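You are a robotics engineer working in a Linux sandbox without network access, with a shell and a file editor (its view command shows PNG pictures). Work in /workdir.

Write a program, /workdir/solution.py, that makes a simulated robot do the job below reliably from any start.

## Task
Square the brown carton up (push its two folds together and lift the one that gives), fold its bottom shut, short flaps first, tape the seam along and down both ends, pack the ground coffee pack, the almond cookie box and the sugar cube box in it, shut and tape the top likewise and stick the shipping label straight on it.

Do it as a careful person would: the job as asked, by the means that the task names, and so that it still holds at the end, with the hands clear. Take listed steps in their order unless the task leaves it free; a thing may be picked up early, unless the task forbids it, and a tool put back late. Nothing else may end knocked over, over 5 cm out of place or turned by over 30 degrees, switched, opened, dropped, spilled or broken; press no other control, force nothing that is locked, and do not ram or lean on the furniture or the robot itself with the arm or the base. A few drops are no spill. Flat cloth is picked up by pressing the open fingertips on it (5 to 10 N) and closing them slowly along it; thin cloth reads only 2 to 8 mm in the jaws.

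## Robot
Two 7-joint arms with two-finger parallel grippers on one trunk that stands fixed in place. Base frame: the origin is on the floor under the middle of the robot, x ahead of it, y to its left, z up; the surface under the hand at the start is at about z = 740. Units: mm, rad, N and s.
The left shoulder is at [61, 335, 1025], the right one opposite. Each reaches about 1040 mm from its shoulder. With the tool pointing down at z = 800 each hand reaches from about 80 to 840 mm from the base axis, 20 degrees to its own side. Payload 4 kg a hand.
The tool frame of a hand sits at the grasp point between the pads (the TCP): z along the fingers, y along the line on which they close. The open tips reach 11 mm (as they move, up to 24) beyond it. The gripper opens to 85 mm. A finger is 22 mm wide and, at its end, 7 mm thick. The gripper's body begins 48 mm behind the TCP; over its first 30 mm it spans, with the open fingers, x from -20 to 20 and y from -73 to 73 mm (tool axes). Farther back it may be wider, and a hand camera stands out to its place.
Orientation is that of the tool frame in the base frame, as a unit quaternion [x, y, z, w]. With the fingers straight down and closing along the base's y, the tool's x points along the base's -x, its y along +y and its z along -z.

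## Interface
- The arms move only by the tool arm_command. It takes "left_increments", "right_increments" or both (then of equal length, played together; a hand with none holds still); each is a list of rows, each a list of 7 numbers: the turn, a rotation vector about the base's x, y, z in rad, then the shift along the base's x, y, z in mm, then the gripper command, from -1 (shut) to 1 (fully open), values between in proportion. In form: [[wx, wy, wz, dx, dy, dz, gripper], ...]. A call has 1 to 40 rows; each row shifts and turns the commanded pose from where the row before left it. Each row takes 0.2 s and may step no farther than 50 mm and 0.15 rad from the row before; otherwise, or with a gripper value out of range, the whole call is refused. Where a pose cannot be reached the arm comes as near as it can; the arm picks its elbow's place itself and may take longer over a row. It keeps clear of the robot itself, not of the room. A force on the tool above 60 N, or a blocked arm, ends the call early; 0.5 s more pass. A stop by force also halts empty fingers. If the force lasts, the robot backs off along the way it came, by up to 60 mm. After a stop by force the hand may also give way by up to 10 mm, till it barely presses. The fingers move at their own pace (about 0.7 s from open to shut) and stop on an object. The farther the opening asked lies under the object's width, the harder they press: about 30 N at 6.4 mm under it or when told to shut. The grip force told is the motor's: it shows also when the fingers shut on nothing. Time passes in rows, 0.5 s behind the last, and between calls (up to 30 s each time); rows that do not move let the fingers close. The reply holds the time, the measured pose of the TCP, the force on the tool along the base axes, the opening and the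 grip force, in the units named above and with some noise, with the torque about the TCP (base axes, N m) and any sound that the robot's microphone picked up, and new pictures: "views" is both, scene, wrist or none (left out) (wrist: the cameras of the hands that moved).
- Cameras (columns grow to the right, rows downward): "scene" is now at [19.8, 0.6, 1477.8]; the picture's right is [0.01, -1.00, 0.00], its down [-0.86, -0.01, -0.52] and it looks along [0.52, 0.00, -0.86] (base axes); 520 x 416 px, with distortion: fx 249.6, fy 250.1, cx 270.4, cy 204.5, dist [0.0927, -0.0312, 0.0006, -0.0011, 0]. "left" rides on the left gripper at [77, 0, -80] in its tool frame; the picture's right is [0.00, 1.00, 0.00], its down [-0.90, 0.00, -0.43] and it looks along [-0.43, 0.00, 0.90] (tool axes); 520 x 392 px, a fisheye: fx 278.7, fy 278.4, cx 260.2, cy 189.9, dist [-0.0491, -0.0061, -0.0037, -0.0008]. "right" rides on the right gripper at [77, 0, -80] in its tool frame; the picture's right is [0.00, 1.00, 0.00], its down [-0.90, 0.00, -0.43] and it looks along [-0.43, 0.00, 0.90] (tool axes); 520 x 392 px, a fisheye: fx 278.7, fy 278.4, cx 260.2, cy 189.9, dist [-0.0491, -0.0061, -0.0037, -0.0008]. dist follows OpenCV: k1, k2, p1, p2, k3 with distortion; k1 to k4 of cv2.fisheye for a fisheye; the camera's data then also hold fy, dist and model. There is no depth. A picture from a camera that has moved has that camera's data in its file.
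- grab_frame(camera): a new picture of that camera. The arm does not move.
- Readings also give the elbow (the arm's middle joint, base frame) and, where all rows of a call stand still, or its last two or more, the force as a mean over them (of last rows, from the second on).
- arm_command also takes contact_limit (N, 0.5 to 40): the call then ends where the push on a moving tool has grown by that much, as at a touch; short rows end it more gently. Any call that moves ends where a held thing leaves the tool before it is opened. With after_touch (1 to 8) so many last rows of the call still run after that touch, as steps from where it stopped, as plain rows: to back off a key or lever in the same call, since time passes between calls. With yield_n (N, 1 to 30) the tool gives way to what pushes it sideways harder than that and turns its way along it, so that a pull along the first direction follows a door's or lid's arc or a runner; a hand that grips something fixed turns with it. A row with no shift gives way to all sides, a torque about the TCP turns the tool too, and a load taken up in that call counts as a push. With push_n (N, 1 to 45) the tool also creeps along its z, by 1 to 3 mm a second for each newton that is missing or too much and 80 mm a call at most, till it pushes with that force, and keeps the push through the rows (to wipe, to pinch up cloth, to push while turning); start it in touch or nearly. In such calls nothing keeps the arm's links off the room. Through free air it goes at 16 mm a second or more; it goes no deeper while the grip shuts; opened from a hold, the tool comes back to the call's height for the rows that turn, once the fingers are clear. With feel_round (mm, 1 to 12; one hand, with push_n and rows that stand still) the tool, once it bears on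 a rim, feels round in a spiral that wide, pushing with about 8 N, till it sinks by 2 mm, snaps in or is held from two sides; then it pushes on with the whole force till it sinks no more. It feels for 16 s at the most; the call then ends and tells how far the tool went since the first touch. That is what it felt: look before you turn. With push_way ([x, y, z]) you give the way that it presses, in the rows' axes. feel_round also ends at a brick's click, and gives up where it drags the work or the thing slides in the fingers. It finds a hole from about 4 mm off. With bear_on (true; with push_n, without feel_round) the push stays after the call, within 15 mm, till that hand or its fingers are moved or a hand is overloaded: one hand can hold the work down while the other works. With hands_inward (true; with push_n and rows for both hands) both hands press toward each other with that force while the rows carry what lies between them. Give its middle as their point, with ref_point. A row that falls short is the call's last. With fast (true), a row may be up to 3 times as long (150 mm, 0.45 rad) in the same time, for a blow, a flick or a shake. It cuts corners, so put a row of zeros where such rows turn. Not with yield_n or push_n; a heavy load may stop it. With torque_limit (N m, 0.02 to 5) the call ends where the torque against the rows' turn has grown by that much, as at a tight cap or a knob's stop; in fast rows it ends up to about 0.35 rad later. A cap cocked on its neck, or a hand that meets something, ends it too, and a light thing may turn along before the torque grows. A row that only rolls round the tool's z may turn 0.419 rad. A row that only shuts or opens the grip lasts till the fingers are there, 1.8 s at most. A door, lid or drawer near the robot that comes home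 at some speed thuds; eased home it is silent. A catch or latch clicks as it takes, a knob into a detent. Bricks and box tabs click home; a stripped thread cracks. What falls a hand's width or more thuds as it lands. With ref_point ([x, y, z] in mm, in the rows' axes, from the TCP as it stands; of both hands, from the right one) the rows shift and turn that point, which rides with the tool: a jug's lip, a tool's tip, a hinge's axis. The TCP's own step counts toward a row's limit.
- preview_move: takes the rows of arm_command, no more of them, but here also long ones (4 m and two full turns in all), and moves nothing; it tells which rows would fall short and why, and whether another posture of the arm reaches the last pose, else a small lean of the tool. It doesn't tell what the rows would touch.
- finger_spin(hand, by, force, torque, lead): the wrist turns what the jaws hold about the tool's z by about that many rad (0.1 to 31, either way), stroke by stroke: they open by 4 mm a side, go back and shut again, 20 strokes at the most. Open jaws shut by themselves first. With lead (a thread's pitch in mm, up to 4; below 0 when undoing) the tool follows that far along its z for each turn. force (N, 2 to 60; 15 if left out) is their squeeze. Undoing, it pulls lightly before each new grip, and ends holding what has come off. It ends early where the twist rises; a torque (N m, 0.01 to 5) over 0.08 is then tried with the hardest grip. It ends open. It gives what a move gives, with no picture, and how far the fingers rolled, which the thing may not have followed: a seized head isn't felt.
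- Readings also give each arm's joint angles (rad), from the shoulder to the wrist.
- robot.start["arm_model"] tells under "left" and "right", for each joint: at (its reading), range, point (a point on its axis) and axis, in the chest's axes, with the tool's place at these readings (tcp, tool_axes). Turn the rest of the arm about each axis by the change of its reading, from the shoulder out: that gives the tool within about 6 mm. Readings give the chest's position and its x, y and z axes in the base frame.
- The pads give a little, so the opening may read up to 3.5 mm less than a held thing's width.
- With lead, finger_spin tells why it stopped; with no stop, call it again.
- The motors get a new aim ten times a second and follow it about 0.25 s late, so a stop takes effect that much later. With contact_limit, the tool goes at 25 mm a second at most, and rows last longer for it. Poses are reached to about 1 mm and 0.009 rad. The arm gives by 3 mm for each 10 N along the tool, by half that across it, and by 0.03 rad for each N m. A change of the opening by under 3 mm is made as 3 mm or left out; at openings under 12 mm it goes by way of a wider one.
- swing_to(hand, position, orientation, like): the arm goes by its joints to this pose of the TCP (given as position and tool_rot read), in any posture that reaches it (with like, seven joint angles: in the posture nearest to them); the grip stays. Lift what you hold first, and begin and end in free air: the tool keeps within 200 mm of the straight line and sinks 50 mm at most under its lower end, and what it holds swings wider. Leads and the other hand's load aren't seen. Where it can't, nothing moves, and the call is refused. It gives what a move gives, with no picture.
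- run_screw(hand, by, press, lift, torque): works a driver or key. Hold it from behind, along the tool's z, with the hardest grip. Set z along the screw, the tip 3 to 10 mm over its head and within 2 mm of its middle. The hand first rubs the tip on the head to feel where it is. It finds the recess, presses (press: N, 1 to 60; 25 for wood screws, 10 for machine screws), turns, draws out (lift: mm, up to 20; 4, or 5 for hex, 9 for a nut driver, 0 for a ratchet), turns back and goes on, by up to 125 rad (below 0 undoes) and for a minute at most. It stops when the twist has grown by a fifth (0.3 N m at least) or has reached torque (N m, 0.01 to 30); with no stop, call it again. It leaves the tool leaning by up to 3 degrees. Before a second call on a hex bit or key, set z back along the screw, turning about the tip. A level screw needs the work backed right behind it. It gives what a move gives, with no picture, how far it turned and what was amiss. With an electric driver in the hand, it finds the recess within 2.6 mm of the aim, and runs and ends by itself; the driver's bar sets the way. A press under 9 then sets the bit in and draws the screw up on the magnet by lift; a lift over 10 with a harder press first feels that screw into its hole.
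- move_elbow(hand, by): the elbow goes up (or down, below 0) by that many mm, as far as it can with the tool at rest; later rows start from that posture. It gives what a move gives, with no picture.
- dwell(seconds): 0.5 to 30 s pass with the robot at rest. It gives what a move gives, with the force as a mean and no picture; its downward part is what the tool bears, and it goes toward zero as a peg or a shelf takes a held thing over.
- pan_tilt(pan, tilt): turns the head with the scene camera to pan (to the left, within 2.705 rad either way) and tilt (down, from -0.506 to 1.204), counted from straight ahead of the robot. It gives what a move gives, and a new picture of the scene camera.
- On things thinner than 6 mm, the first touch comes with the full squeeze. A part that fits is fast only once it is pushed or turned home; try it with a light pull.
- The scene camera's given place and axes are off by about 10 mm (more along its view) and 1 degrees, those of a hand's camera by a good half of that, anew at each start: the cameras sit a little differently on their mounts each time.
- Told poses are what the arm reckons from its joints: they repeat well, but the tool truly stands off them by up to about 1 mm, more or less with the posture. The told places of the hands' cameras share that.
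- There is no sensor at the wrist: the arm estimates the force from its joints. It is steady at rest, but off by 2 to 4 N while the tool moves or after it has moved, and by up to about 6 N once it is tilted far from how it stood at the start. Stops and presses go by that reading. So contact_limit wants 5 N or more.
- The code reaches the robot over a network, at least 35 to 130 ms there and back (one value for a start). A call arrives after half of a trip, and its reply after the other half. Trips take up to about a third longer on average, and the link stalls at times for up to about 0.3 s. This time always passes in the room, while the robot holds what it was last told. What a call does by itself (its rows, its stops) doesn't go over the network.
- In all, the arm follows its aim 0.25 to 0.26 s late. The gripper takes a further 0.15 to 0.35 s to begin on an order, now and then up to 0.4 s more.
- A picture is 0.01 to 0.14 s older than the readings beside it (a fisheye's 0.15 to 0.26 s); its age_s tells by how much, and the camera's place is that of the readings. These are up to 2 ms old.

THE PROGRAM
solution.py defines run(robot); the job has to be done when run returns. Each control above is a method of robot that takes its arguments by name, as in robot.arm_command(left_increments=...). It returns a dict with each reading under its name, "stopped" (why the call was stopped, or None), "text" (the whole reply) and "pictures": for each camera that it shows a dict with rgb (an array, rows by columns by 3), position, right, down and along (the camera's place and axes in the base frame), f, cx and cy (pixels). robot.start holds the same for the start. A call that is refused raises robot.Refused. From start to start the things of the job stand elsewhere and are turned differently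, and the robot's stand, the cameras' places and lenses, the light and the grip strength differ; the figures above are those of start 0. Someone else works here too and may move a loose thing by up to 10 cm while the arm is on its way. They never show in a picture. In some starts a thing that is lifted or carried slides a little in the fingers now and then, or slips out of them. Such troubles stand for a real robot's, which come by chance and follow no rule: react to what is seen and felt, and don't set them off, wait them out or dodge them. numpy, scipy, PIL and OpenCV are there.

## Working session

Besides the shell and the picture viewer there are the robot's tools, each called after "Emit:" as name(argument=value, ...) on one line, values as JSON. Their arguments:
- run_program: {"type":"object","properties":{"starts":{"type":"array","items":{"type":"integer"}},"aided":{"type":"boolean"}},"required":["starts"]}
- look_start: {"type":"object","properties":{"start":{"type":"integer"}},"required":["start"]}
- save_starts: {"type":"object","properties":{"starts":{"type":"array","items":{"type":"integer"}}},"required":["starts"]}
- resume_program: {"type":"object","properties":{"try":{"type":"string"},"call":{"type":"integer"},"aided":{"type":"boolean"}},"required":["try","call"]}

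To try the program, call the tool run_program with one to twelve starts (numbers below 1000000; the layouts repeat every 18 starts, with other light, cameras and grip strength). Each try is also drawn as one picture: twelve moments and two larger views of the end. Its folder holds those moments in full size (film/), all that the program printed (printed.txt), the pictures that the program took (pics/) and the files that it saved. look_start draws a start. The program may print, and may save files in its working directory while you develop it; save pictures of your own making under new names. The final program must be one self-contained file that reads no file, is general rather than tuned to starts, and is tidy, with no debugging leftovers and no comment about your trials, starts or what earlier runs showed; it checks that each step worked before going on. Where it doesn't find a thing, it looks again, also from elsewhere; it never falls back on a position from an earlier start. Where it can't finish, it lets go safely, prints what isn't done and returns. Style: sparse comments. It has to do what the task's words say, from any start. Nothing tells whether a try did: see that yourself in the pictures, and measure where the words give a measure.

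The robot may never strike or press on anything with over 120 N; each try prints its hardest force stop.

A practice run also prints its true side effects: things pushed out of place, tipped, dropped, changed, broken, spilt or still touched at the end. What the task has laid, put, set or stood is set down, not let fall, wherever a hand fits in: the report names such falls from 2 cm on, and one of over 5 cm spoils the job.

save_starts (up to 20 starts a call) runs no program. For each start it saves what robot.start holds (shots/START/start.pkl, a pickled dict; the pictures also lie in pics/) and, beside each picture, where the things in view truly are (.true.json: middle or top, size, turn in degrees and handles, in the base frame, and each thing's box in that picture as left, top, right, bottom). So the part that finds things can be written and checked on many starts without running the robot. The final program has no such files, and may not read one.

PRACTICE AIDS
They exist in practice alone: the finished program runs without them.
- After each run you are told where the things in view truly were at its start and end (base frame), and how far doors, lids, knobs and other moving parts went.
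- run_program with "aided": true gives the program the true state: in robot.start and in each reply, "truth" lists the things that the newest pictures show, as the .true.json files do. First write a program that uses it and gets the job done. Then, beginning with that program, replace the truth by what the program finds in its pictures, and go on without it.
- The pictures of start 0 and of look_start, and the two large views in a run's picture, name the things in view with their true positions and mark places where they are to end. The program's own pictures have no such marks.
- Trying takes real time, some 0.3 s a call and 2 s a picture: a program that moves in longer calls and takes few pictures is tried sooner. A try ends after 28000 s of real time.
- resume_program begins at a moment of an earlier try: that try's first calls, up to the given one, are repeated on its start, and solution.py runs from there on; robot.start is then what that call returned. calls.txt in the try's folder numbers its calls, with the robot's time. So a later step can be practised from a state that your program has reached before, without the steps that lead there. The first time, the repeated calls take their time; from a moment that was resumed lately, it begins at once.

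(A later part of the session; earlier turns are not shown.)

View /workdir/tmp/a.png

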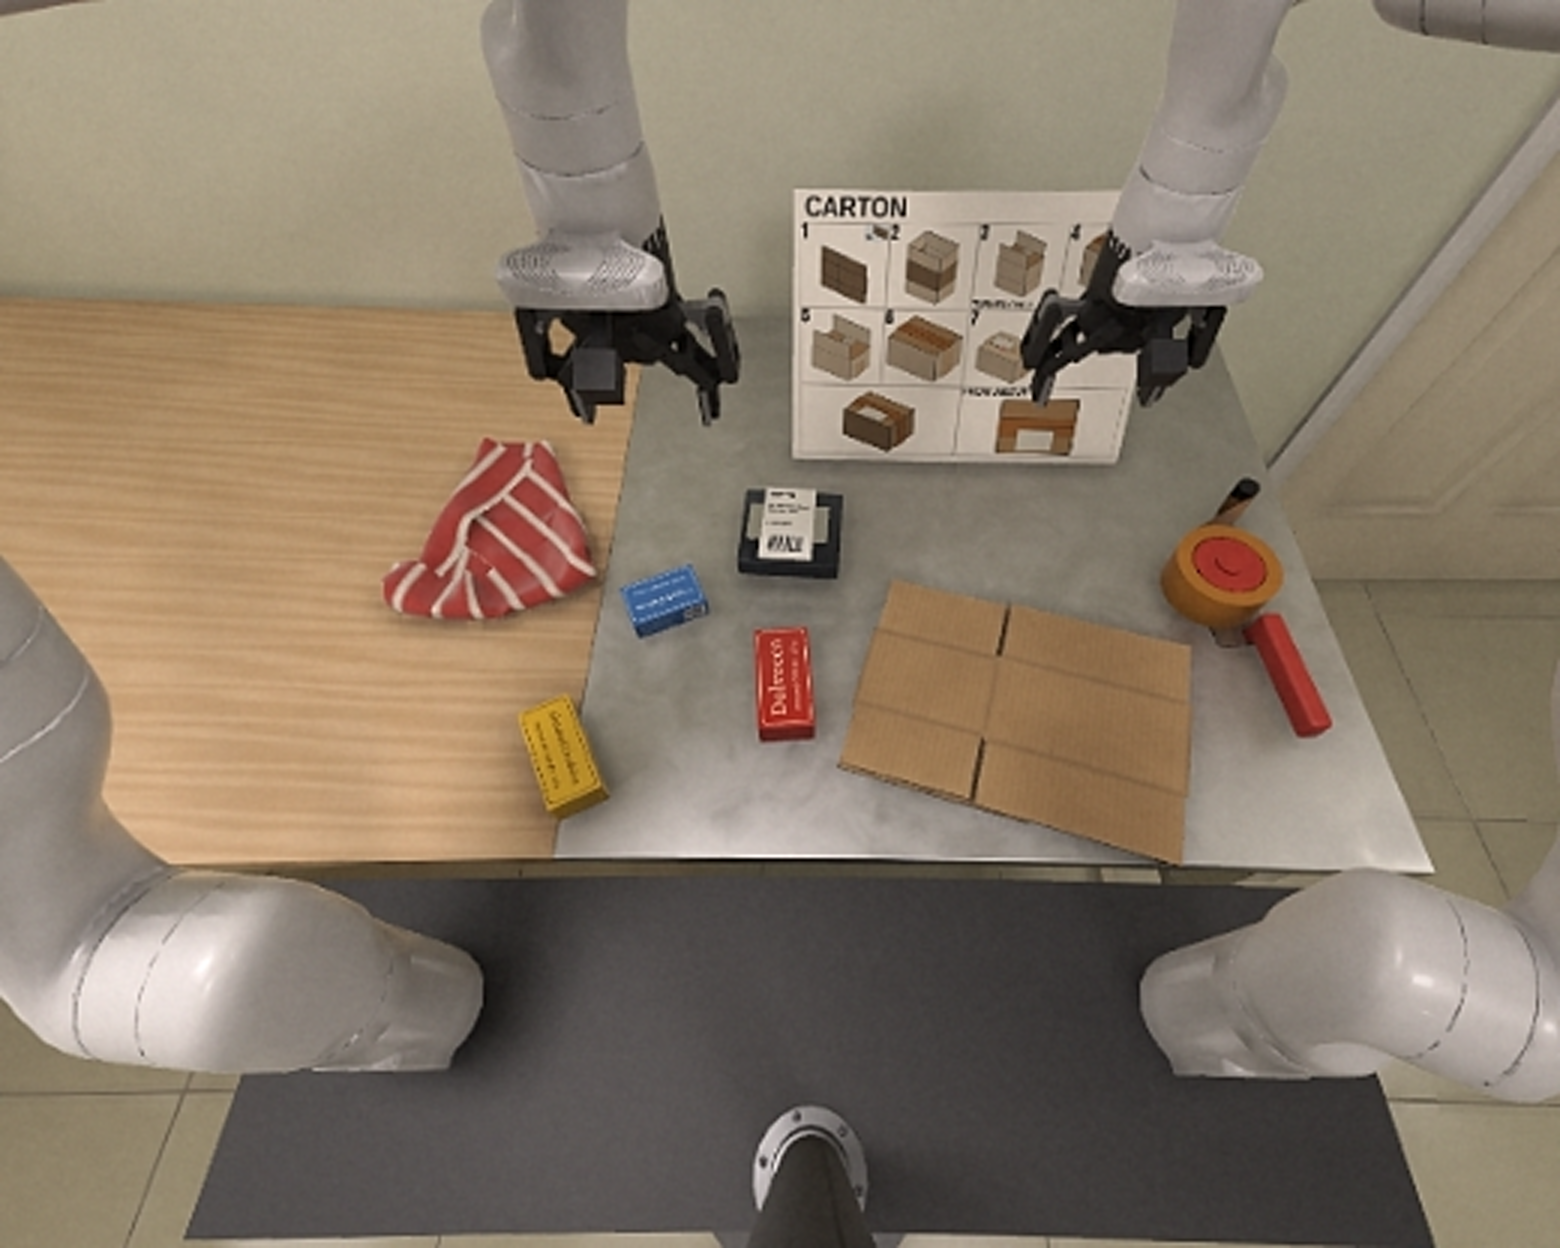

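View /workdir/tmp/b.png

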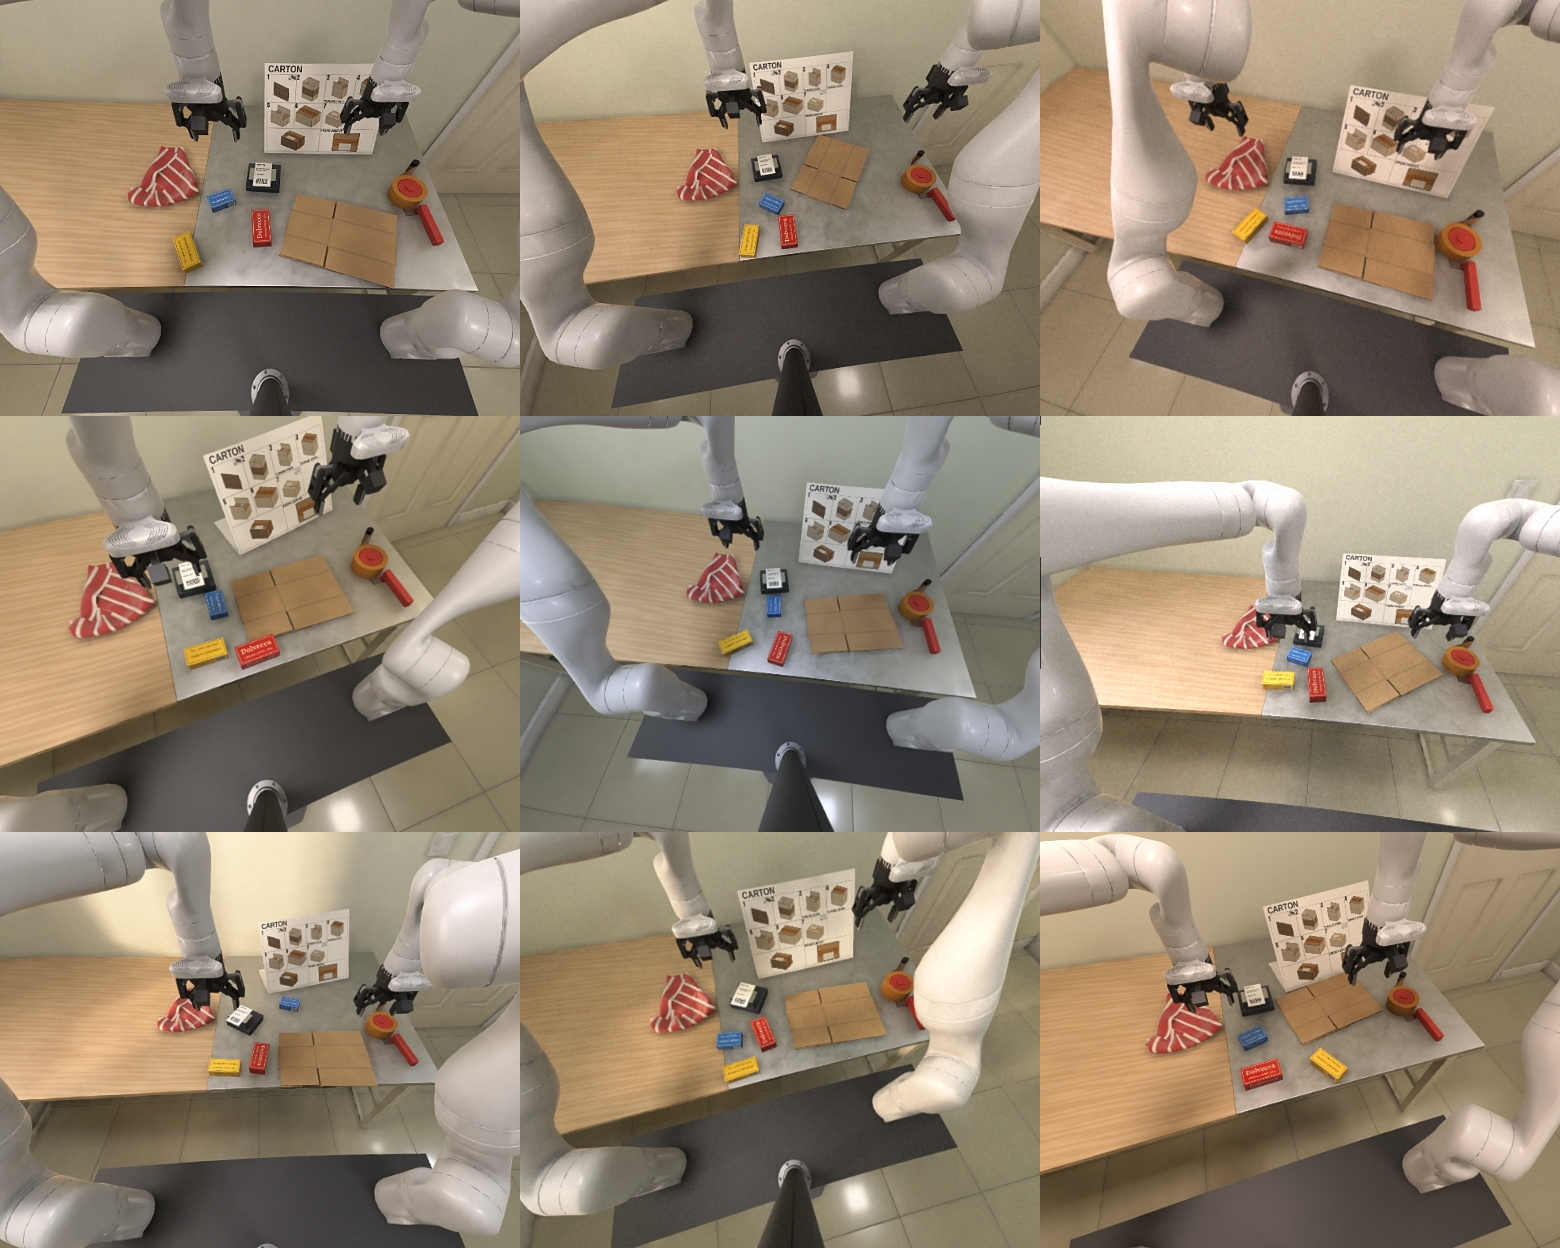

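View /workdir/tmp/c.png

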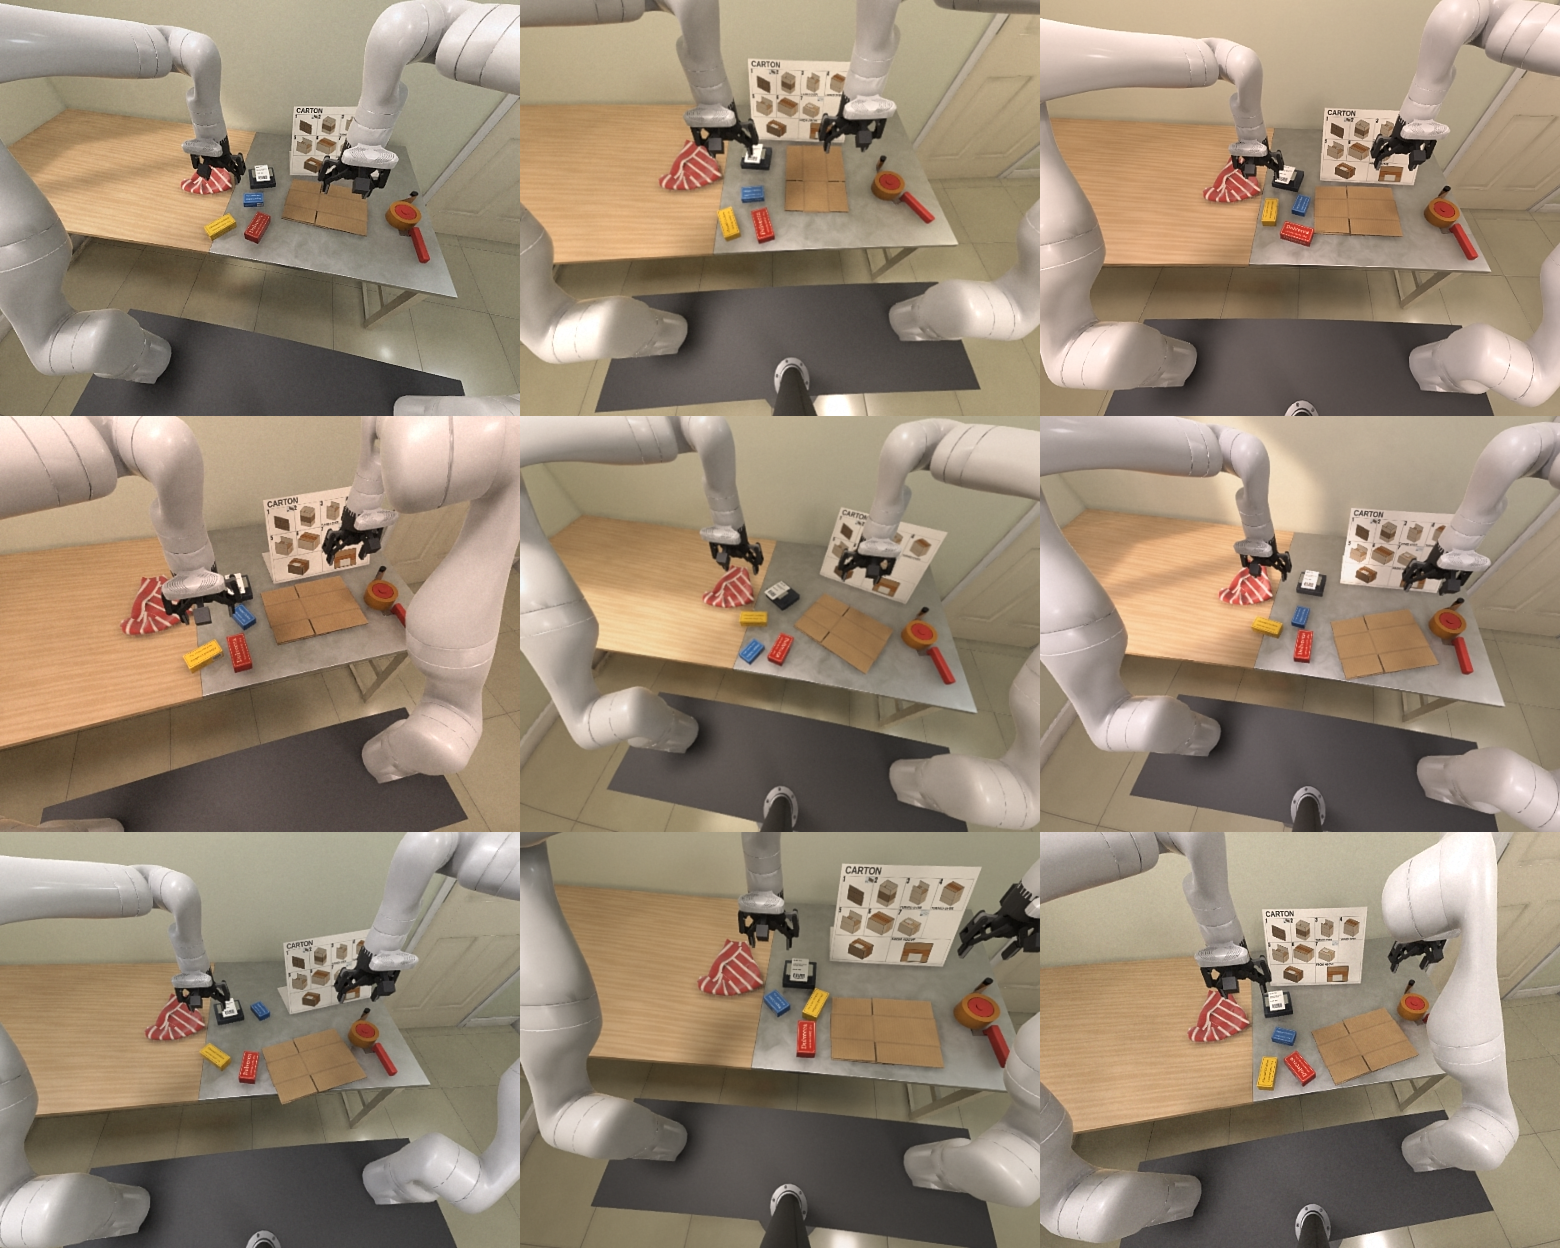

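```bash
cd /workdir; cat > tmp/tab.py <<'EOF'
import json,pickle,numpy as np
for s in range(18):
    T={}
    for c in ('scene','left','right'):
        for t in json.load(open(f'shots/{s}/pics/000_{c}.true.json'))['things']: T[t['name']]=t
    d=pickle.load(open(f'shots/{s}/start.pkl','rb'))
    print('---',s,'L',d['left_position'],'R',d['right_position'],'chest',d['chest position'],'head',d['head pan, tilt'], 'cam',d['pictures']['scene']['position'], d['pictures']['scene']['f'])
    for n in ['brown carton','brown carton inside','ground coffee pack','almond cookie box','sugar cube box','label feeder','shipping label','red tape gun','carton leaflet']:
        t=T.get(n)
        if t: print('   ',n[:19].ljust(19),t.get('centre',t.get('top')),t['size'],t['yaw'],t.get('handles',''))
    print('    others',[n for n in T if 'carton' not in n and n not in ['ground coffee pack','almond cookie box','sugar cube box','label feeder','shipping label','red tape gun']])
EOF
python3 tmp/tab.py
```

```text
--- 0 L [440.6, 130.3, 1070.1] R [524.0, -247.4, 1011.3] chest [0.0, 0.0, 1024.9] head [0.007, 1.026] cam [1.9800e+01 6.0000e-01 1.4778e+03] 249.6
    brown carton        [360.0, -152.0, 742.0] [200.0, 101.0, 4.0] -106.0 
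    brown carton inside [317.0, -140.0, 813.0] [188.0, 128.0] -106.0 
    ground coffee pack  [356.0, 32.0, 760.0] [115.0, 58.0, 40.0] 5.0 
    almond cookie box   [275.0, 252.0, 759.0] [110.0, 52.0, 38.0] -153.0 
    sugar cube box      [463.0, 172.0, 755.0] [85.0, 55.0, 30.0] 114.0 
    label feeder        [561.0, 29.0, 777.0] [120.0, 110.0, 75.0] -93.0 
    shipping label      [531.0, 30.0, 815.0] [58.0, 100.0, 0.0] -93.0 
    red tape gun        [456.0, -470.0, 769.0] [307.0, 125.0, 58.0] 5.0 [[364.0, -495.0, 769.0]]
    carton leaflet      [785.0, -183.0, 873.0] [420.0, 193.0, 265.0] -91.0 
    others []
--- 1 L [538.9, 71.6, 1051.7] R [529.2, -475.2, 1016.0] chest [-0.0, 0.1, 1024.8] head [-0.112, 1.051] cam [  17.5   -8.2 1476. ] 207.4
    brown carton        [518.0, -214.0, 742.0] [200.0, 101.0, 4.0] -31.0 
    brown carton inside [495.0, -252.0, 813.0] [188.0, 128.0] -31.0 
    ground coffee pack  [307.0, -26.0, 760.0] [115.0, 58.0, 40.0] -1.0 
    almond cookie box   [290.0, 109.0, 759.0] [110.0, 52.0, 38.0] -11.0 
    sugar cube box      [431.0, 22.0, 755.0] [85.0, 55.0, 30.0] -124.0 
    label feeder        [612.0, 29.0, 777.0] [120.0, 110.0, 75.0] -85.0 
    shipping label      [582.0, 26.0, 815.0] [58.0, 100.0, 0.0] -85.0 
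    red tape gun        [425.0, -581.0, 769.0] [307.0, 125.0, 58.0] 6.0 [[333.0, -608.0, 769.0]]
    others ['red napkin']
--- 2 L [494.9, 385.9, 994.9] R [522.2, -148.3, 1005.2] chest [0.1, 0.1, 1024.9] head [0.251, 1.042] cam [  16.2   18.6 1476.7] 235.7
    brown carton        [356.0, -51.0, 742.0] [200.0, 101.0, 4.0] -92.0 
    brown carton inside [311.0, -50.0, 813.0] [188.0, 128.0] -92.0 
    ground coffee pack  [312.0, 165.0, 760.0] [115.0, 58.0, 40.0] 90.0 
    almond cookie box   [316.0, 297.0, 759.0] [110.0, 52.0, 38.0] -21.0 
    sugar cube box      [431.0, 173.0, 755.0] [85.0, 55.0, 30.0] -70.0 
    label feeder        [582.0, 199.0, 777.0] [120.0, 110.0, 75.0] -81.0 
    shipping label      [552.0, 194.0, 815.0] [58.0, 100.0, 0.0] -81.0 
    red tape gun        [378.0, -360.0, 769.0] [307.0, 125.0, 58.0] 0.0 [[285.0, -377.0, 769.0]]
    carton leaflet      [702.0, -136.0, 873.0] [420.0, 193.0, 265.0] -93.0 
    others ['red napkin']
--- 3 L [374.0, 39.9, 1049.2] R [425.7, -338.6, 1071.6] chest [-0.1, 0.0, 1024.9] head [-0.349, 1.082] cam [  11.   -24.5 1473.7] 264.6
    brown carton        [433.0, -181.0, 742.0] [200.0, 101.0, 4.0] -92.0 
    brown carton inside [389.0, -179.0, 813.0] [188.0, 128.0] -92.0 
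    ground coffee pack  [281.0, -91.0, 760.0] [115.0, 58.0, 40.0] -88.0 
    almond cookie box   [325.0, 45.0, 759.0] [110.0, 52.0, 38.0] 88.0 
    sugar cube box      [475.0, -22.0, 755.0] [85.0, 55.0, 30.0] 176.0 
    label feeder        [597.0, 22.0, 777.0] [120.0, 110.0, 75.0] -91.0 
    shipping label      [567.0, 22.0, 815.0] [58.0, 100.0, 0.0] -91.0 
    red tape gun        [419.0, -553.0, 769.0] [307.0, 125.0, 58.0] 1.0 [[326.0, -572.0, 769.0]]
    others []
--- 4 L [500.1, 212.6, 1011.1] R [430.3, -163.3, 1063.7] chest [-0.1, 0.0, 1024.9] head [0.099, 1.079] cam [  15.4    7.1 1474. ] 208.0
    brown carton        [401.0, -117.0, 742.0] [200.0, 101.0, 4.0] -80.0 
    brown carton inside [357.0, -125.0, 813.0] [188.0, 128.0] -80.0 
    ground coffee pack  [268.0, 71.0, 760.0] [115.0, 58.0, 40.0] 168.0 
    almond cookie box   [273.0, 234.0, 759.0] [110.0, 52.0, 38.0] 123.0 
    sugar cube box      [446.0, 121.0, 755.0] [85.0, 55.0, 30.0] -172.0 
    label feeder        [575.0, 138.0, 777.0] [120.0, 110.0, 75.0] -78.0 
    shipping label      [545.0, 132.0, 815.0] [58.0, 100.0, 0.0] -78.0 
    others ['red napkin']
--- 5 L [447.9, 104.0, 1052.2] R [525.5, -289.4, 1012.0] chest [0.1, -0.1, 1024.8] head [0.072, 0.759] cam [  37.1    6.7 1500.6] 235.9
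    brown carton        [567.0, -167.0, 742.0] [200.0, 101.0, 4.0] -59.0 
    brown carton inside [529.0, -190.0, 813.0] [188.0, 128.0] -59.0 
    ground coffee pack  [494.0, 28.0, 760.0] [115.0, 58.0, 40.0] 9.0 
    almond cookie box   [498.0, 162.0, 759.0] [110.0, 52.0, 38.0] 93.0 
    sugar cube box      [614.0, 103.0, 755.0] [85.0, 55.0, 30.0] -106.0 
    label feeder        [736.0, 75.0, 777.0] [120.0, 110.0, 75.0] -94.0 
    shipping label      [706.0, 77.0, 815.0] [58.0, 100.0, 0.0] -94.0 
    red tape gun        [603.0, -508.0, 769.0] [307.0, 125.0, 58.0] -4.0 [[509.0, -519.0, 769.0]]
    others []
--- 6 L [446.9, 107.7, 1083.7] R [478.7, -330.8, 1007.2] chest [-0.1, 0.1, 1024.6] head [-0.04, 0.908] cam [  28.4   -3.3 1487.4] 226.0
    brown carton        [496.0, -160.0, 742.0] [200.0, 101.0, 4.0] -92.0 
    brown carton inside [451.0, -159.0, 813.0] [188.0, 128.0] -92.0 
    ground coffee pack  [489.0, 13.0, 760.0] [115.0, 58.0, 40.0] 170.0 
    almond cookie box   [454.0, 139.0, 759.0] [110.0, 52.0, 38.0] -95.0 
    sugar cube box      [775.0, -126.0, 755.0] [85.0, 55.0, 30.0] 72.0 
    label feeder        [687.0, 74.0, 777.0] [120.0, 110.0, 75.0] -123.0 
    shipping label      [662.0, 91.0, 815.0] [58.0, 100.0, 0.0] -123.0 
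    red tape gun        [586.0, -496.0, 769.0] [307.0, 125.0, 58.0] 10.0 [[497.0, -529.0, 769.0]]
    others []
--- 7 L [537.3, 79.8, 988.8] R [502.0, -376.4, 1046.0] chest [0.0, 0.1, 1024.9] head [-0.26, 1.11] cam [  10.9  -17.7 1471.8] 219.9
    brown carton        [422.0, -202.0, 742.0] [200.0, 101.0, 4.0] -95.0 
    brown carton inside [378.0, -198.0, 813.0] [188.0, 128.0] -95.0 
    ground coffee pack  [390.0, 0.0, 760.0] [115.0, 58.0, 40.0] 9.0 
    almond cookie box   [277.0, 95.0, 759.0] [110.0, 52.0, 38.0] 94.0 
    sugar cube box      [397.0, 121.0, 755.0] [85.0, 55.0, 30.0] 80.0 
    label feeder        [566.0, 23.0, 777.0] [120.0, 110.0, 75.0] -120.0 
    shipping label      [540.0, 38.0, 815.0] [58.0, 100.0, 0.0] -120.0 
    red tape gun        [418.0, -548.0, 769.0] [307.0, 125.0, 58.0] -6.0 [[323.0, -556.0, 769.0]]
    carton leaflet      [760.0, -239.0, 873.0] [420.0, 193.0, 265.0] -89.0 
    others ['red napkin']
--- 8 L [536.7, 83.9, 975.7] R [449.5, -305.4, 1047.9] chest [0.0, -0.2, 1024.8] head [-0.298, 0.953] cam [  21.7  -23.9 1483.6] 259.4
    brown carton        [636.0, -215.0, 742.0] [200.0, 101.0, 4.0] -79.0 
    brown carton inside [592.0, -224.0, 813.0] [188.0, 128.0] -79.0 
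    ground coffee pack  [421.0, 8.0, 760.0] [115.0, 58.0, 40.0] -88.0 
    almond cookie box   [393.0, -197.0, 759.0] [110.0, 52.0, 38.0] 33.0 
    sugar cube box      [568.0, 13.0, 755.0] [85.0, 55.0, 30.0] -75.0 
    label feeder        [736.0, -26.0, 777.0] [120.0, 110.0, 75.0] -90.0 
    shipping label      [706.0, -26.0, 815.0] [58.0, 100.0, 0.0] -90.0 
    red tape gun        [531.0, -554.0, 769.0] [307.0, 125.0, 58.0] 3.0 [[439.0, -577.0, 769.0]]
    others ['red napkin']
--- 9 L [489.2, 237.2, 1021.6] R [447.0, -107.0, 1076.7] chest [-0.0, -0.2, 1024.9] head [0.185, 0.881] cam [  28.7   15.9 1489.7] 219.5
    brown carton inside [646.0, -44.0, 813.0] [188.0, 128.0] -95.0 
    ground coffee pack  [507.0, 143.0, 760.0] [115.0, 58.0, 40.0] -14.0 
    almond cookie box   [483.0, 286.0, 759.0] [110.0, 52.0, 38.0] -43.0 
    sugar cube box      [645.0, 192.0, 755.0] [85.0, 55.0, 30.0] 104.0 
    label feeder        [785.0, 185.0, 777.0] [120.0, 110.0, 75.0] -72.0 
    shipping label      [757.0, 175.0, 815.0] [58.0, 100.0, 0.0] -72.0 
    others ['red napkin']
--- 10 L [439.6, 136.0, 1043.6] R [432.0, -157.6, 1057.8] chest [-0.0, 0.3, 1024.9] head [-0.058, 1.004] cam [  21.4   -4.4 1479.6] 220.9
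    brown carton        [522.0, -122.0, 742.0] [200.0, 101.0, 4.0] -4.0 
    brown carton inside [519.0, -167.0, 813.0] [188.0, 128.0] -4.0 
    ground coffee pack  [367.0, 84.0, 760.0] [115.0, 58.0, 40.0] 14.0 
    almond cookie box   [379.0, 203.0, 759.0] [110.0, 52.0, 38.0] 20.0 
    sugar cube box      [504.0, 125.0, 755.0] [85.0, 55.0, 30.0] -86.0 
    label feeder        [694.0, 116.0, 777.0] [120.0, 110.0, 75.0] -97.0 
    shipping label      [664.0, 119.0, 815.0] [58.0, 100.0, 0.0] -97.0 
    red tape gun        [484.0, -420.0, 769.0] [307.0, 125.0, 58.0] 26.0 [[408.0, -476.0, 769.0]]
    others []
--- 11 L [522.8, 149.0, 981.8] R [489.3, -237.4, 1066.3] chest [-0.1, 0.0, 1024.8] head [0.009, 0.929] cam [2.7000e+01 7.0000e-01 1.4856e+03] 223.4
    brown carton        [574.0, -126.0, 742.0] [200.0, 101.0, 4.0] -91.0 
    brown carton inside [530.0, -125.0, 813.0] [188.0, 128.0] -91.0 
    ground coffee pack  [442.0, 37.0, 760.0] [115.0, 58.0, 40.0] -107.0 
    almond cookie box   [538.0, 149.0, 759.0] [110.0, 52.0, 38.0] -180.0 
    sugar cube box      [579.0, 28.0, 755.0] [85.0, 55.0, 30.0] -16.0 
    label feeder        [726.0, 92.0, 777.0] [120.0, 110.0, 75.0] -104.0 
    shipping label      [697.0, 100.0, 815.0] [58.0, 100.0, 0.0] -104.0 
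    others ['red napkin']
--- 12 L [375.9, 20.7, 1055.4] R [511.1, -363.4, 1021.3] chest [-0.1, -0.0, 1025.0] head [-0.251, 0.97] cam [  21.5  -19.9 1482.2] 257.2
    brown carton        [567.0, -254.0, 742.0] [200.0, 101.0, 4.0] -89.0 
    brown carton inside [523.0, -255.0, 813.0] [188.0, 128.0] -89.0 
    ground coffee pack  [437.0, -29.0, 760.0] [115.0, 58.0, 40.0] 3.0 
    almond cookie box   [452.0, 82.0, 759.0] [110.0, 52.0, 38.0] 110.0 
    sugar cube box      [578.0, -66.0, 755.0] [85.0, 55.0, 30.0] -154.0 
    shipping label      [688.0, -61.0, 815.0] [58.0, 100.0, 0.0] -90.0 
    red tape gun        [511.0, -591.0, 769.0] [307.0, 125.0, 58.0] 1.0 [[417.0, -610.0, 769.0]]
    carton leaflet      [824.0, -424.0, 873.0] [420.0, 193.0, 265.0] -88.0 
    others []
--- 13 L [492.7, 227.7, 1035.8] R [526.2, -137.8, 1026.0] chest [0.1, 0.1, 1025.0] head [0.168, 0.981] cam [  22.2   13.3 1481.4] 203.8
    brown carton        [560.0, -85.0, 742.0] [200.0, 101.0, 4.0] -119.0 
    brown carton inside [521.0, -63.0, 813.0] [188.0, 128.0] -119.0 
    ground coffee pack  [378.0, 87.0, 760.0] [115.0, 58.0, 40.0] 165.0 
    almond cookie box   [497.0, 228.0, 759.0] [110.0, 52.0, 38.0] -81.0 
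    sugar cube box      [352.0, 195.0, 755.0] [85.0, 55.0, 30.0] 153.0 
    label feeder        [652.0, 134.0, 777.0] [120.0, 110.0, 75.0] -128.0 
    shipping label      [628.0, 152.0, 815.0] [58.0, 100.0, 0.0] -128.0 
    others ['red napkin']
--- 14 L [502.0, 207.5, 985.4] R [482.8, -249.7, 1017.1] chest [0.2, -0.1, 1024.9] head [0.134, 0.981] cam [  22.6   10.6 1481.4] 211.0
    brown carton        [429.0, -135.0, 742.0] [200.0, 101.0, 4.0] -72.0 
    brown carton inside [387.0, -149.0, 813.0] [188.0, 128.0] -72.0 
    ground coffee pack  [381.0, 84.0, 760.0] [115.0, 58.0, 40.0] 1.0 
    almond cookie box   [442.0, 238.0, 759.0] [110.0, 52.0, 38.0] -100.0 
    sugar cube box      [512.0, 117.0, 755.0] [85.0, 55.0, 30.0] 173.0 
    label feeder        [698.0, 99.0, 777.0] [120.0, 110.0, 75.0] -93.0 
    shipping label      [668.0, 101.0, 815.0] [58.0, 100.0, 0.0] -93.0 
    red tape gun        [515.0, -456.0, 769.0] [307.0, 125.0, 58.0] 1.0 [[421.0, -474.0, 769.0]]
    others []
--- 15 L [526.2, 137.3, 985.1] R [457.1, -293.8, 1064.5] chest [0.1, 0.1, 1024.8] head [-0.093, 0.913] cam [  27.7   -7.8 1486.9] 216.6
    brown carton        [429.0, -149.0, 742.0] [200.0, 101.0, 4.0] -76.0 
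    brown carton inside [386.0, -159.0, 813.0] [188.0, 128.0] -76.0 
    ground coffee pack  [433.0, 23.0, 760.0] [115.0, 58.0, 40.0] -11.0 
    almond cookie box   [487.0, 151.0, 759.0] [110.0, 52.0, 38.0] -131.0 
    sugar cube box      [725.0, -33.0, 755.0] [85.0, 55.0, 30.0] -152.0 
    label feeder        [726.0, 109.0, 777.0] [120.0, 110.0, 75.0] -77.0 
    shipping label      [697.0, 102.0, 815.0] [58.0, 100.0, 0.0] -77.0 
    red tape gun        [514.0, -463.0, 769.0] [307.0, 125.0, 58.0] 6.0 [[423.0, -490.0, 769.0]]
    others ['red napkin']
--- 16 L [534.0, 100.5, 1000.7] R [487.6, -392.3, 1046.5] chest [0.1, 0.2, 1024.8] head [0.059, 1.084] cam [  15.2    4.2 1473.7] 249.4
    brown carton        [450.0, -195.0, 742.0] [200.0, 101.0, 4.0] -90.0 
    brown carton inside [405.0, -195.0, 813.0] [188.0, 128.0] -90.0 
    ground coffee pack  [385.0, -15.0, 760.0] [115.0, 58.0, 40.0] 2.0 
    almond cookie box   [519.0, -40.0, 759.0] [110.0, 52.0, 38.0] 159.0 
    sugar cube box      [519.0, 96.0, 755.0] [85.0, 55.0, 30.0] 44.0 
    label feeder        [655.0, 25.0, 777.0] [120.0, 110.0, 75.0] -90.0 
    shipping label      [625.0, 25.0, 815.0] [58.0, 100.0, 0.0] -90.0 
    red tape gun        [494.0, -568.0, 769.0] [307.0, 125.0, 58.0] 5.0 [[402.0, -593.0, 769.0]]
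    others ['red napkin']
--- 17 L [449.3, 95.6, 1076.9] R [540.1, -397.0, 1011.7] chest [-0.2, 0.1, 1024.9] head [-0.164, 1.0] cam [  20.7  -12.7 1479.8] 223.7
    brown carton        [429.0, -206.0, 742.0] [200.0, 101.0, 4.0] -78.0 
    brown carton inside [386.0, -215.0, 813.0] [188.0, 128.0] -78.0 
    ground coffee pack  [367.0, -19.0, 760.0] [115.0, 58.0, 40.0] 30.0 
    almond cookie box   [366.0, 93.0, 759.0] [110.0, 52.0, 38.0] -13.0 
    sugar cube box      [514.0, 24.0, 755.0] [85.0, 55.0, 30.0] -113.0 
    label feeder        [683.0, 37.0, 777.0] [120.0, 110.0, 75.0] -88.0 
    shipping label      [653.0, 36.0, 815.0] [58.0, 100.0, 0.0] -88.0 
    red tape gun        [532.0, -533.0, 769.0] [307.0, 125.0, 58.0] 13.0 [[445.0, -570.0, 769.0]]
    others []
```

```bash
cd /workdir; mkdir -p dev; cat > dev/base.py <<'EOF'
import math
import time

import cv2
import numpy as np
from scipy.spatial.transform import Rotation as Rot

X, Y, Z = np.eye(3)


def vec(*a):
    return np.array(a, float)


def unit(v):
    v = np.asarray(v, float)
    return v / np.linalg.norm(v)


def rot(axis, deg):
    return Rot.from_rotvec(unit(axis) * math.radians(deg)).as_matrix()


def tool(z, x):
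    """Tool axes with the fingers along z and the camera side towards x."""
    z = unit(z)
    x = unit(np.asarray(x, float) - z * np.dot(x, z))
    return np.column_stack([x, np.cross(z, x), z])


def turn_between(a, b):
    return Rot.from_matrix(b @ a.T).as_rotvec()


DOWN = tool(-Z, -X)
HANDS = ("left", "right")


class Bot:
    def __init__(self, robot):
        self.robot = robot
        self.p, self.R, self.grip, self.force, self.width, self.q = {}, {}, {}, {}, {}, {}
        self.read(robot.start)
        for h in HANDS:
            self.grip[h] = self.width[h] if robot.start.get(h + "_grip_force", 0) < 5 else 0.0

    def read(self, r):
        self.last = r
        for h in HANDS:
            if h + "_position" in r:
                self.p[h] = vec(*r[h + "_position"])
                self.R[h] = Rot.from_quat(r[h + "_tool_rot"]).as_matrix()
                self.force[h] = vec(*r[h + "_wrist_force"])
                self.width[h] = r[h + "_grip_width"]
                self.q[h] = vec(*r[h + "_joint angles"])
        return r

    def rows(self, paths, step=40.0, turn=0.13):
        """paths: hand -> list of (p, R, opening); None keeps the value before."""
        cur = {h: (self.p[h], self.R[h], self.grip[h]) for h in paths}
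        out = {h: [] for h in paths}
        for k in range(max(len(v) for v in paths.values())):
            n, leg = 1, {}
            for h, path in paths.items():
                w = tuple(path[k]) + (None,) * 3 if k < len(path) else (None,) * 3
                nxt = tuple(c if v is None else v for c, v in zip(cur[h], w))
                d, a = np.asarray(nxt[0], float) - cur[h][0], turn_between(cur[h][1], nxt[1])
                n = max(n, math.ceil(np.linalg.norm(d) / step - 1e-6), math.ceil(np.linalg.norm(a) / turn - 1e-6))
                leg[h], cur[h] = (a, d, nxt[2]), nxt
            for h, (a, d, g) in leg.items():
                out[h] += [[*(a / n), *(d / n), float(np.clip(g / 42.5 - 1, -1, 1))]] * n
        return out

    def play(self, paths, step=40.0, turn=0.13, settle=0, views=None, **opts):
        rows = self.rows(paths, step, turn)
        for h in rows:
            rows[h] += [[0.0] * 6 + [rows[h][-1][6]]] * settle
        n = len(next(iter(rows.values())))
        for i in range(0, n, 40):
            args = {h + "_increments": [list(map(float, x)) for x in v[i:i + 40]] for h, v in rows.items()}
            if views and i + 40 >= n:
                args["views"] = views
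            r = self.read(self.robot.arm_command(**args, **opts))
            for h in rows:
                self.grip[h] = (args[h + "_increments"][-1][6] + 1) * 42.5
            if r["stopped"]:
                break
        return r

    def go(self, h, p=None, R=None, g=None, **opts):
        return self.play({h: [(p, R, g)]}, **opts)

    def look(self, cam):
        return self.robot.grab_frame(camera=cam)["pictures"][cam]


CAM_P = vec(77, 0, -80)
CAM_R = np.column_stack([[0, 1, 0], unit([-0.9027, 0, -0.4303]), unit([-0.4303, 0, 0.9027])])


def view_pose(eye, target, side):
    """The hand's pose that puts its camera at eye, looking at target; side is where the camera stands out."""
    along = unit(np.asarray(target, float) - eye)
    down = -unit(side - along * np.dot(side, along))
    R = np.column_stack([np.cross(down, along), down, along]) @ CAM_R.T
    return np.asarray(eye, float) - R @ CAM_P, R
EOF
cat > dev/dbg.py <<'EOF'


def show(b, tag=""):
    r = b.last
    print(tag, "t=%.1f" % r["t"], "STOP:%s" % r["stopped"] if r.get("stopped") else "", r.get("sound", ""))
    for h in HANDS:
        print("   ", h[0], np.round(b.p[h], 1), "z", np.round(b.R[h][:, 2], 2), "x", np.round(b.R[h][:, 0], 2), "F", b.force[h], "w", b.width[h])


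def truth(r):
    return {t["name"]: t for t in r.get("truth", [])}
EOF
cat > build.sh <<'EOF'
#!/bin/bash
cd /workdir; cat "$@" > solution.py; python3 -m py_compile solution.py && wc -l solution.py
EOF
chmod +x build.sh
cat > dev/e1.py <<'EOF'


def run(robot):
    b = Bot(robot)
    print(robot.start["truth"] if "truth" in robot.start else None)
    def see(h, eye, tgt, side):
        p, R = view_pose(vec(*eye), vec(*tgt), vec(*side))
        r = b.go(h, p, R, settle=2, views="wrist")
        show(b, str((eye, tgt)))
        return r
    r = see("right", (520, -183, 1020), (785, -183, 873), (0, 0, -1)) if False else None
    b.go("right", vec(450, -200, 1100), DOWN)
    r = see("right", (540, -183, 1050), (785, -183, 873), (-1, 0, -1))
    print(r["text"])
    print({k: v for k, v in r.items() if k not in ("text", "pictures", "truth")})
    b.go("right", vec(450, -300, 1050), DOWN)
    see("right", (456, -470, 1000), (460, -470, 740), (-1, 0, 0))
    see("right", (520, -470, 930), (560, -460, 760), (-1, 0, 0))
    see("right", (520, -330, 900), (540, -470, 760), (0, 1, 0))
    see("right", (430, -330, 900), (430, -470, 760), (0, 1, 0))
    see("right", (300, -250, 1050), (340, -220, 740), (-1, 0, 0))
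    see("right", (200, -250, 900), (300, -220, 740), (-1, 0, 0))
    b.go("right", vec(450, -300, 1050), DOWN)
    see("left", (480, 30, 1000), (540, 30, 800), (-1, 0, 0))
    see("left", (400, 30, 930), (540, 30, 800), (-1, 0, 0))
    see("left", (500, 160, 950), (540, 30, 800), (0, 1, 0))
EOF
./build.sh dev/base.py dev/dbg.py dev/e1.py
```

```text
143 solution.py
```

Emit:
run_program(starts=[0], aided=true)

```text
start 0: the program ran to its end; ended at 30 s after 13 calls; force stops 0; side effects: none; picture: runs/002_start0/film.png
truly, at the start (base frame, mm): brown carton middle [360.0, -152.0, 742.0], turned -106.0 degrees; ground coffee pack middle [356.0, 32.0, 760.0], turned 5.0 degrees; brown carton inside top [317.0, -140.0, 813.0], turned -106.0 degrees; almond cookie box middle [275.0, 252.0, 759.0], turned -153.0 degrees; sugar cube box middle [463.0, 172.0, 755.0], turned 114.0 degrees; shipping label middle [531.0, 30.0, 815.0], turned -93.0 degrees; brown carton front top flap middle [442.0, -177.0, 742.0], turned to 0.0 degrees (shut 90.0, open 0.0); brown carton left top flap middle [447.0, -147.0, 748.0], turned to 0.0 degrees (shut 90.0, open 0.0); brown carton back top flap middle [403.0, -311.0, 751.0], turned to 0.0 degrees (shut 90.0, open 0.0); carton leaflet middle [785.0, -183.0, 873.0], turned -91.0 degrees; red tape gun middle [456.0, -470.0, 769.0], turned 5.0 degrees; brown carton left wall middle [368.0, -124.0, 748.0], turned to 2.0 degrees (shut 90.0, open 0.0); brown carton back wall middle [320.0, -287.0, 751.0], turned to 178.0 degrees (shut 90.0, open 0.0); label feeder middle [561.0, 29.0, 777.0], turned -93.0 degrees; brown carton left bottom flap middle [289.0, -100.0, 748.0], turned to 0.0 degrees (shut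 90.0, open 0.0); brown carton front bottom flap middle [277.0, -128.0, 742.0], turned to 0.0 degrees (shut 90.0, open 0.0)
truly, at the end (base frame, mm): brown carton middle [360.0, -152.0, 742.0], turned -106.0 degrees; ground coffee pack middle [356.0, 32.0, 760.0], turned 5.0 degrees; brown carton inside top [317.0, -140.0, 813.0], turned -106.0 degrees; almond cookie box middle [275.0, 252.0, 759.0], turned -153.0 degrees; sugar cube box middle [463.0, 172.0, 755.0], turned 114.0 degrees; shipping label middle [531.0, 30.0, 815.0], turned -93.0 degrees; label feeder middle [561.0, 29.0, 777.0], turned -93.0 degrees; brown carton left top flap middle [447.0, -147.0, 748.0], turned to 0.0 degrees (shut 90.0, open 0.0); brown carton left wall middle [368.0, -124.0, 748.0], turned to 2.0 degrees (shut 90.0, open 0.0); brown carton front top flap middle [442.0, -177.0, 742.0], turned to 0.0 degrees (shut 90.0, open 0.0); brown carton back top flap middle [403.0, -311.0, 751.0], turned to 0.0 degrees (shut 90.0, open 0.0); brown carton left bottom flap middle [289.0, -100.0, 748.0], turned to 0.0 degrees (shut 90.0, open 0.0); brown carton back wall middle [320.0, -287.0, 751.0], turned to 178.0 degrees (shut 90.0, open 0.0); red tape gun middle [456.0, -470.0, 769.0], turned 5.0 degrees; brown carton front bottom flap middle [277.0, -128.0, 742.0], turned to 0.0 degrees (shut 90.0, open 0.0); red napkin middle [553.0, 371.0, 748.0], its own corners [[522.0, 498.0, 741.0], [591.0, 316.0, 754.0], [569.0, 418.0, 755.0], [680.0, 365.0, 749.0]], 36% lying open
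truly, parts that move: brown carton front top flap turns from 90 (shut) to 0 (open) degrees: 0 at the start, 0 to 0 on the way, 0 at the end; brown carton left top flap turns from 90 (shut) to 0 (open) degrees: 0 at the start, 0 to 0 on the way, 0 at the end; brown carton back top flap turns from 90 (shut) to 0 (open) degrees: 0 at the start, 0 to 0 on the way, 0 at the end; brown carton left wall turns from 90 (shut) to 0 (open) degrees: 2 at the start, 2 to 2 on the way, 2 at the end; brown carton back wall turns from 90 (shut) to 0 (open) degrees: 178 at the start, 178 to 178 on the way, 178 at the end; brown carton left bottom flap turns from 90 (shut) to 0 (open) degrees: 0 at the start, 0 to 0 on the way, 0 at the end; brown carton front bottom flap turns from 90 (shut) to 0 (open) degrees: 0 at the start, 0 to 0 on the way, 0 at the end; brown carton back bottom flap turns from 90 (shut) to 0 (open) degrees: 0 at the start, 0 to 0 on the way, 0 at the end
6, 0.67], 'right_torque': [-0.22, -0.14, -0.09], 'right_grip_width': 85.3, 'right_grip_force': 0.1, 'right_joint angles': [-0.175, 0.543, -0.794, 1.522, 0.794, 0.883, 2.278], 'right_elbow': [268.8, -373.8, 1387.1], "right joints allow a turn about the tool's z of": [6.283, -0.873], 'chest position': [0.0, 0.0, 1024.9], 'chest axes': [[1.0, 0.0, 0.0], [0.0, 1.0, 0.0], [0.0, 0.0, 1.0]], 'head pan, tilt': [0.007, 1.026]}
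((456, -470, 1000), (460, -470, 740)) t=7.7  
    l [ 440.8  130.2 1070.1] z [ 0.  0. -1.] x [-1. -0. -0.] F [-0.4 -0.3 -0.5] w 85.3
    r [ 492.6 -469.6  895.4] z [-0.42  0.   -0.91] x [-0.91  0.    0.42] F [-0.8 -0.1  2.3] w 85.3
((520, -470, 930), (560, -460, 760)) t=9.3  
    l [ 440.7  130.3 1070.2] z [ 0.  0. -1.] x [-1. -0. -0.] F [ 0.   0.2 -0.2] w 85.3
    r [ 578.4 -464.5  835.8] z [-0.21  0.06 -0.98] x [-0.98 -0.02  0.21] F [0.5 0.4 2.6] w 85.3
((520, -330, 900), (540, -470, 760)) t=13.1  
    l [ 440.6  130.3 1070.1] z [ 0.  0. -1.] x [-1. -0. -0.] F [-0.5  0.1 -0.5] w 85.3
    r [ 526.6 -429.4  849.6] z [ 0.13 -0.33 -0.93] x [ 0.05  0.94 -0.33] F [-0.8  1.1  1.3] w 85.3
((430, -330, 900), (430, -470, 760)) t=14.7  
    l [ 440.6  130.2 1070.1] z [ 0.  0. -1.] x [-1.  0.  0.] F [-0.8  0.7 -0.6] w 85.3
    r [ 429.5 -429.7  850.5] z [ 0.   -0.33 -0.94] x [-0.    0.94 -0.33] F [0.5 0.8 2. ] w 85.3
((300, -250, 1050), (340, -220, 740)) t=18.6  
    l [ 440.6  130.3 1070.2] z [ 0.  0. -1.] x [-1. -0. -0.] F [-0.7  0.5  0.2] w 85.3
    r [ 348.6 -240.8  950. ] z [-0.31  0.09 -0.95] x [-0.95 -0.02  0.31] F [ 0.1 -1.   1.7] w 85.3
((200, -250, 900), (300, -220, 740)) t=20.2  
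    l [ 440.6  130.2 1070.1] z [ 0.  0. -1.] x [-1. -0. -0.] F [-0.5  0.5  0.1] w 85.3
    r [ 288.6 -236.9  836.3] z [ 0.08  0.18 -0.98] x [-1.    0.02 -0.08] F [-0.6  1.9  1.6] w 85.3
((480, 30, 1000), (540, 30, 800)) t=24.5  
    l [543.5  30.3 909.5] z [-0.16  0.   -0.99] x [-0.99 -0.    0.16] F [-0.6  1.2 -1.5] w 85.3
    r [ 450.1 -299.4 1049.6] z [-0.  0. -1.] x [-1.   -0.01  0.  ] F [ 0.5 -0.5  0. ] w 85.3
((400, 30, 930), (540, 30, 800)) t=26.6  
    l [501.4  29.8 884.2] z [ 0.37 -0.   -0.93] x [-0.93 -0.   -0.37] F [ 0.4  1.5 -2. ] w 85.3
    r [ 450.1 -299.3 1049.5] z [-0.  0. -1.] x [-1.   -0.01  0.  ] F [ 0.6 -0.3 -0.2] w 85.3
((500, 160, 950), (540, 30, 800)) t=30.3  
    l [513.9  62.9 892.3] z [ 0.27 -0.25 -0.93] x [-0.02  0.97 -0.26] F [-1.1  0.8 -1.2] w 85.3
    r [ 450.1 -299.3 1049.6] z [-0.  0. -1.] x [-1.   -0.01 -0.  ] F [0.1 0.  0.6] w 85.3
```

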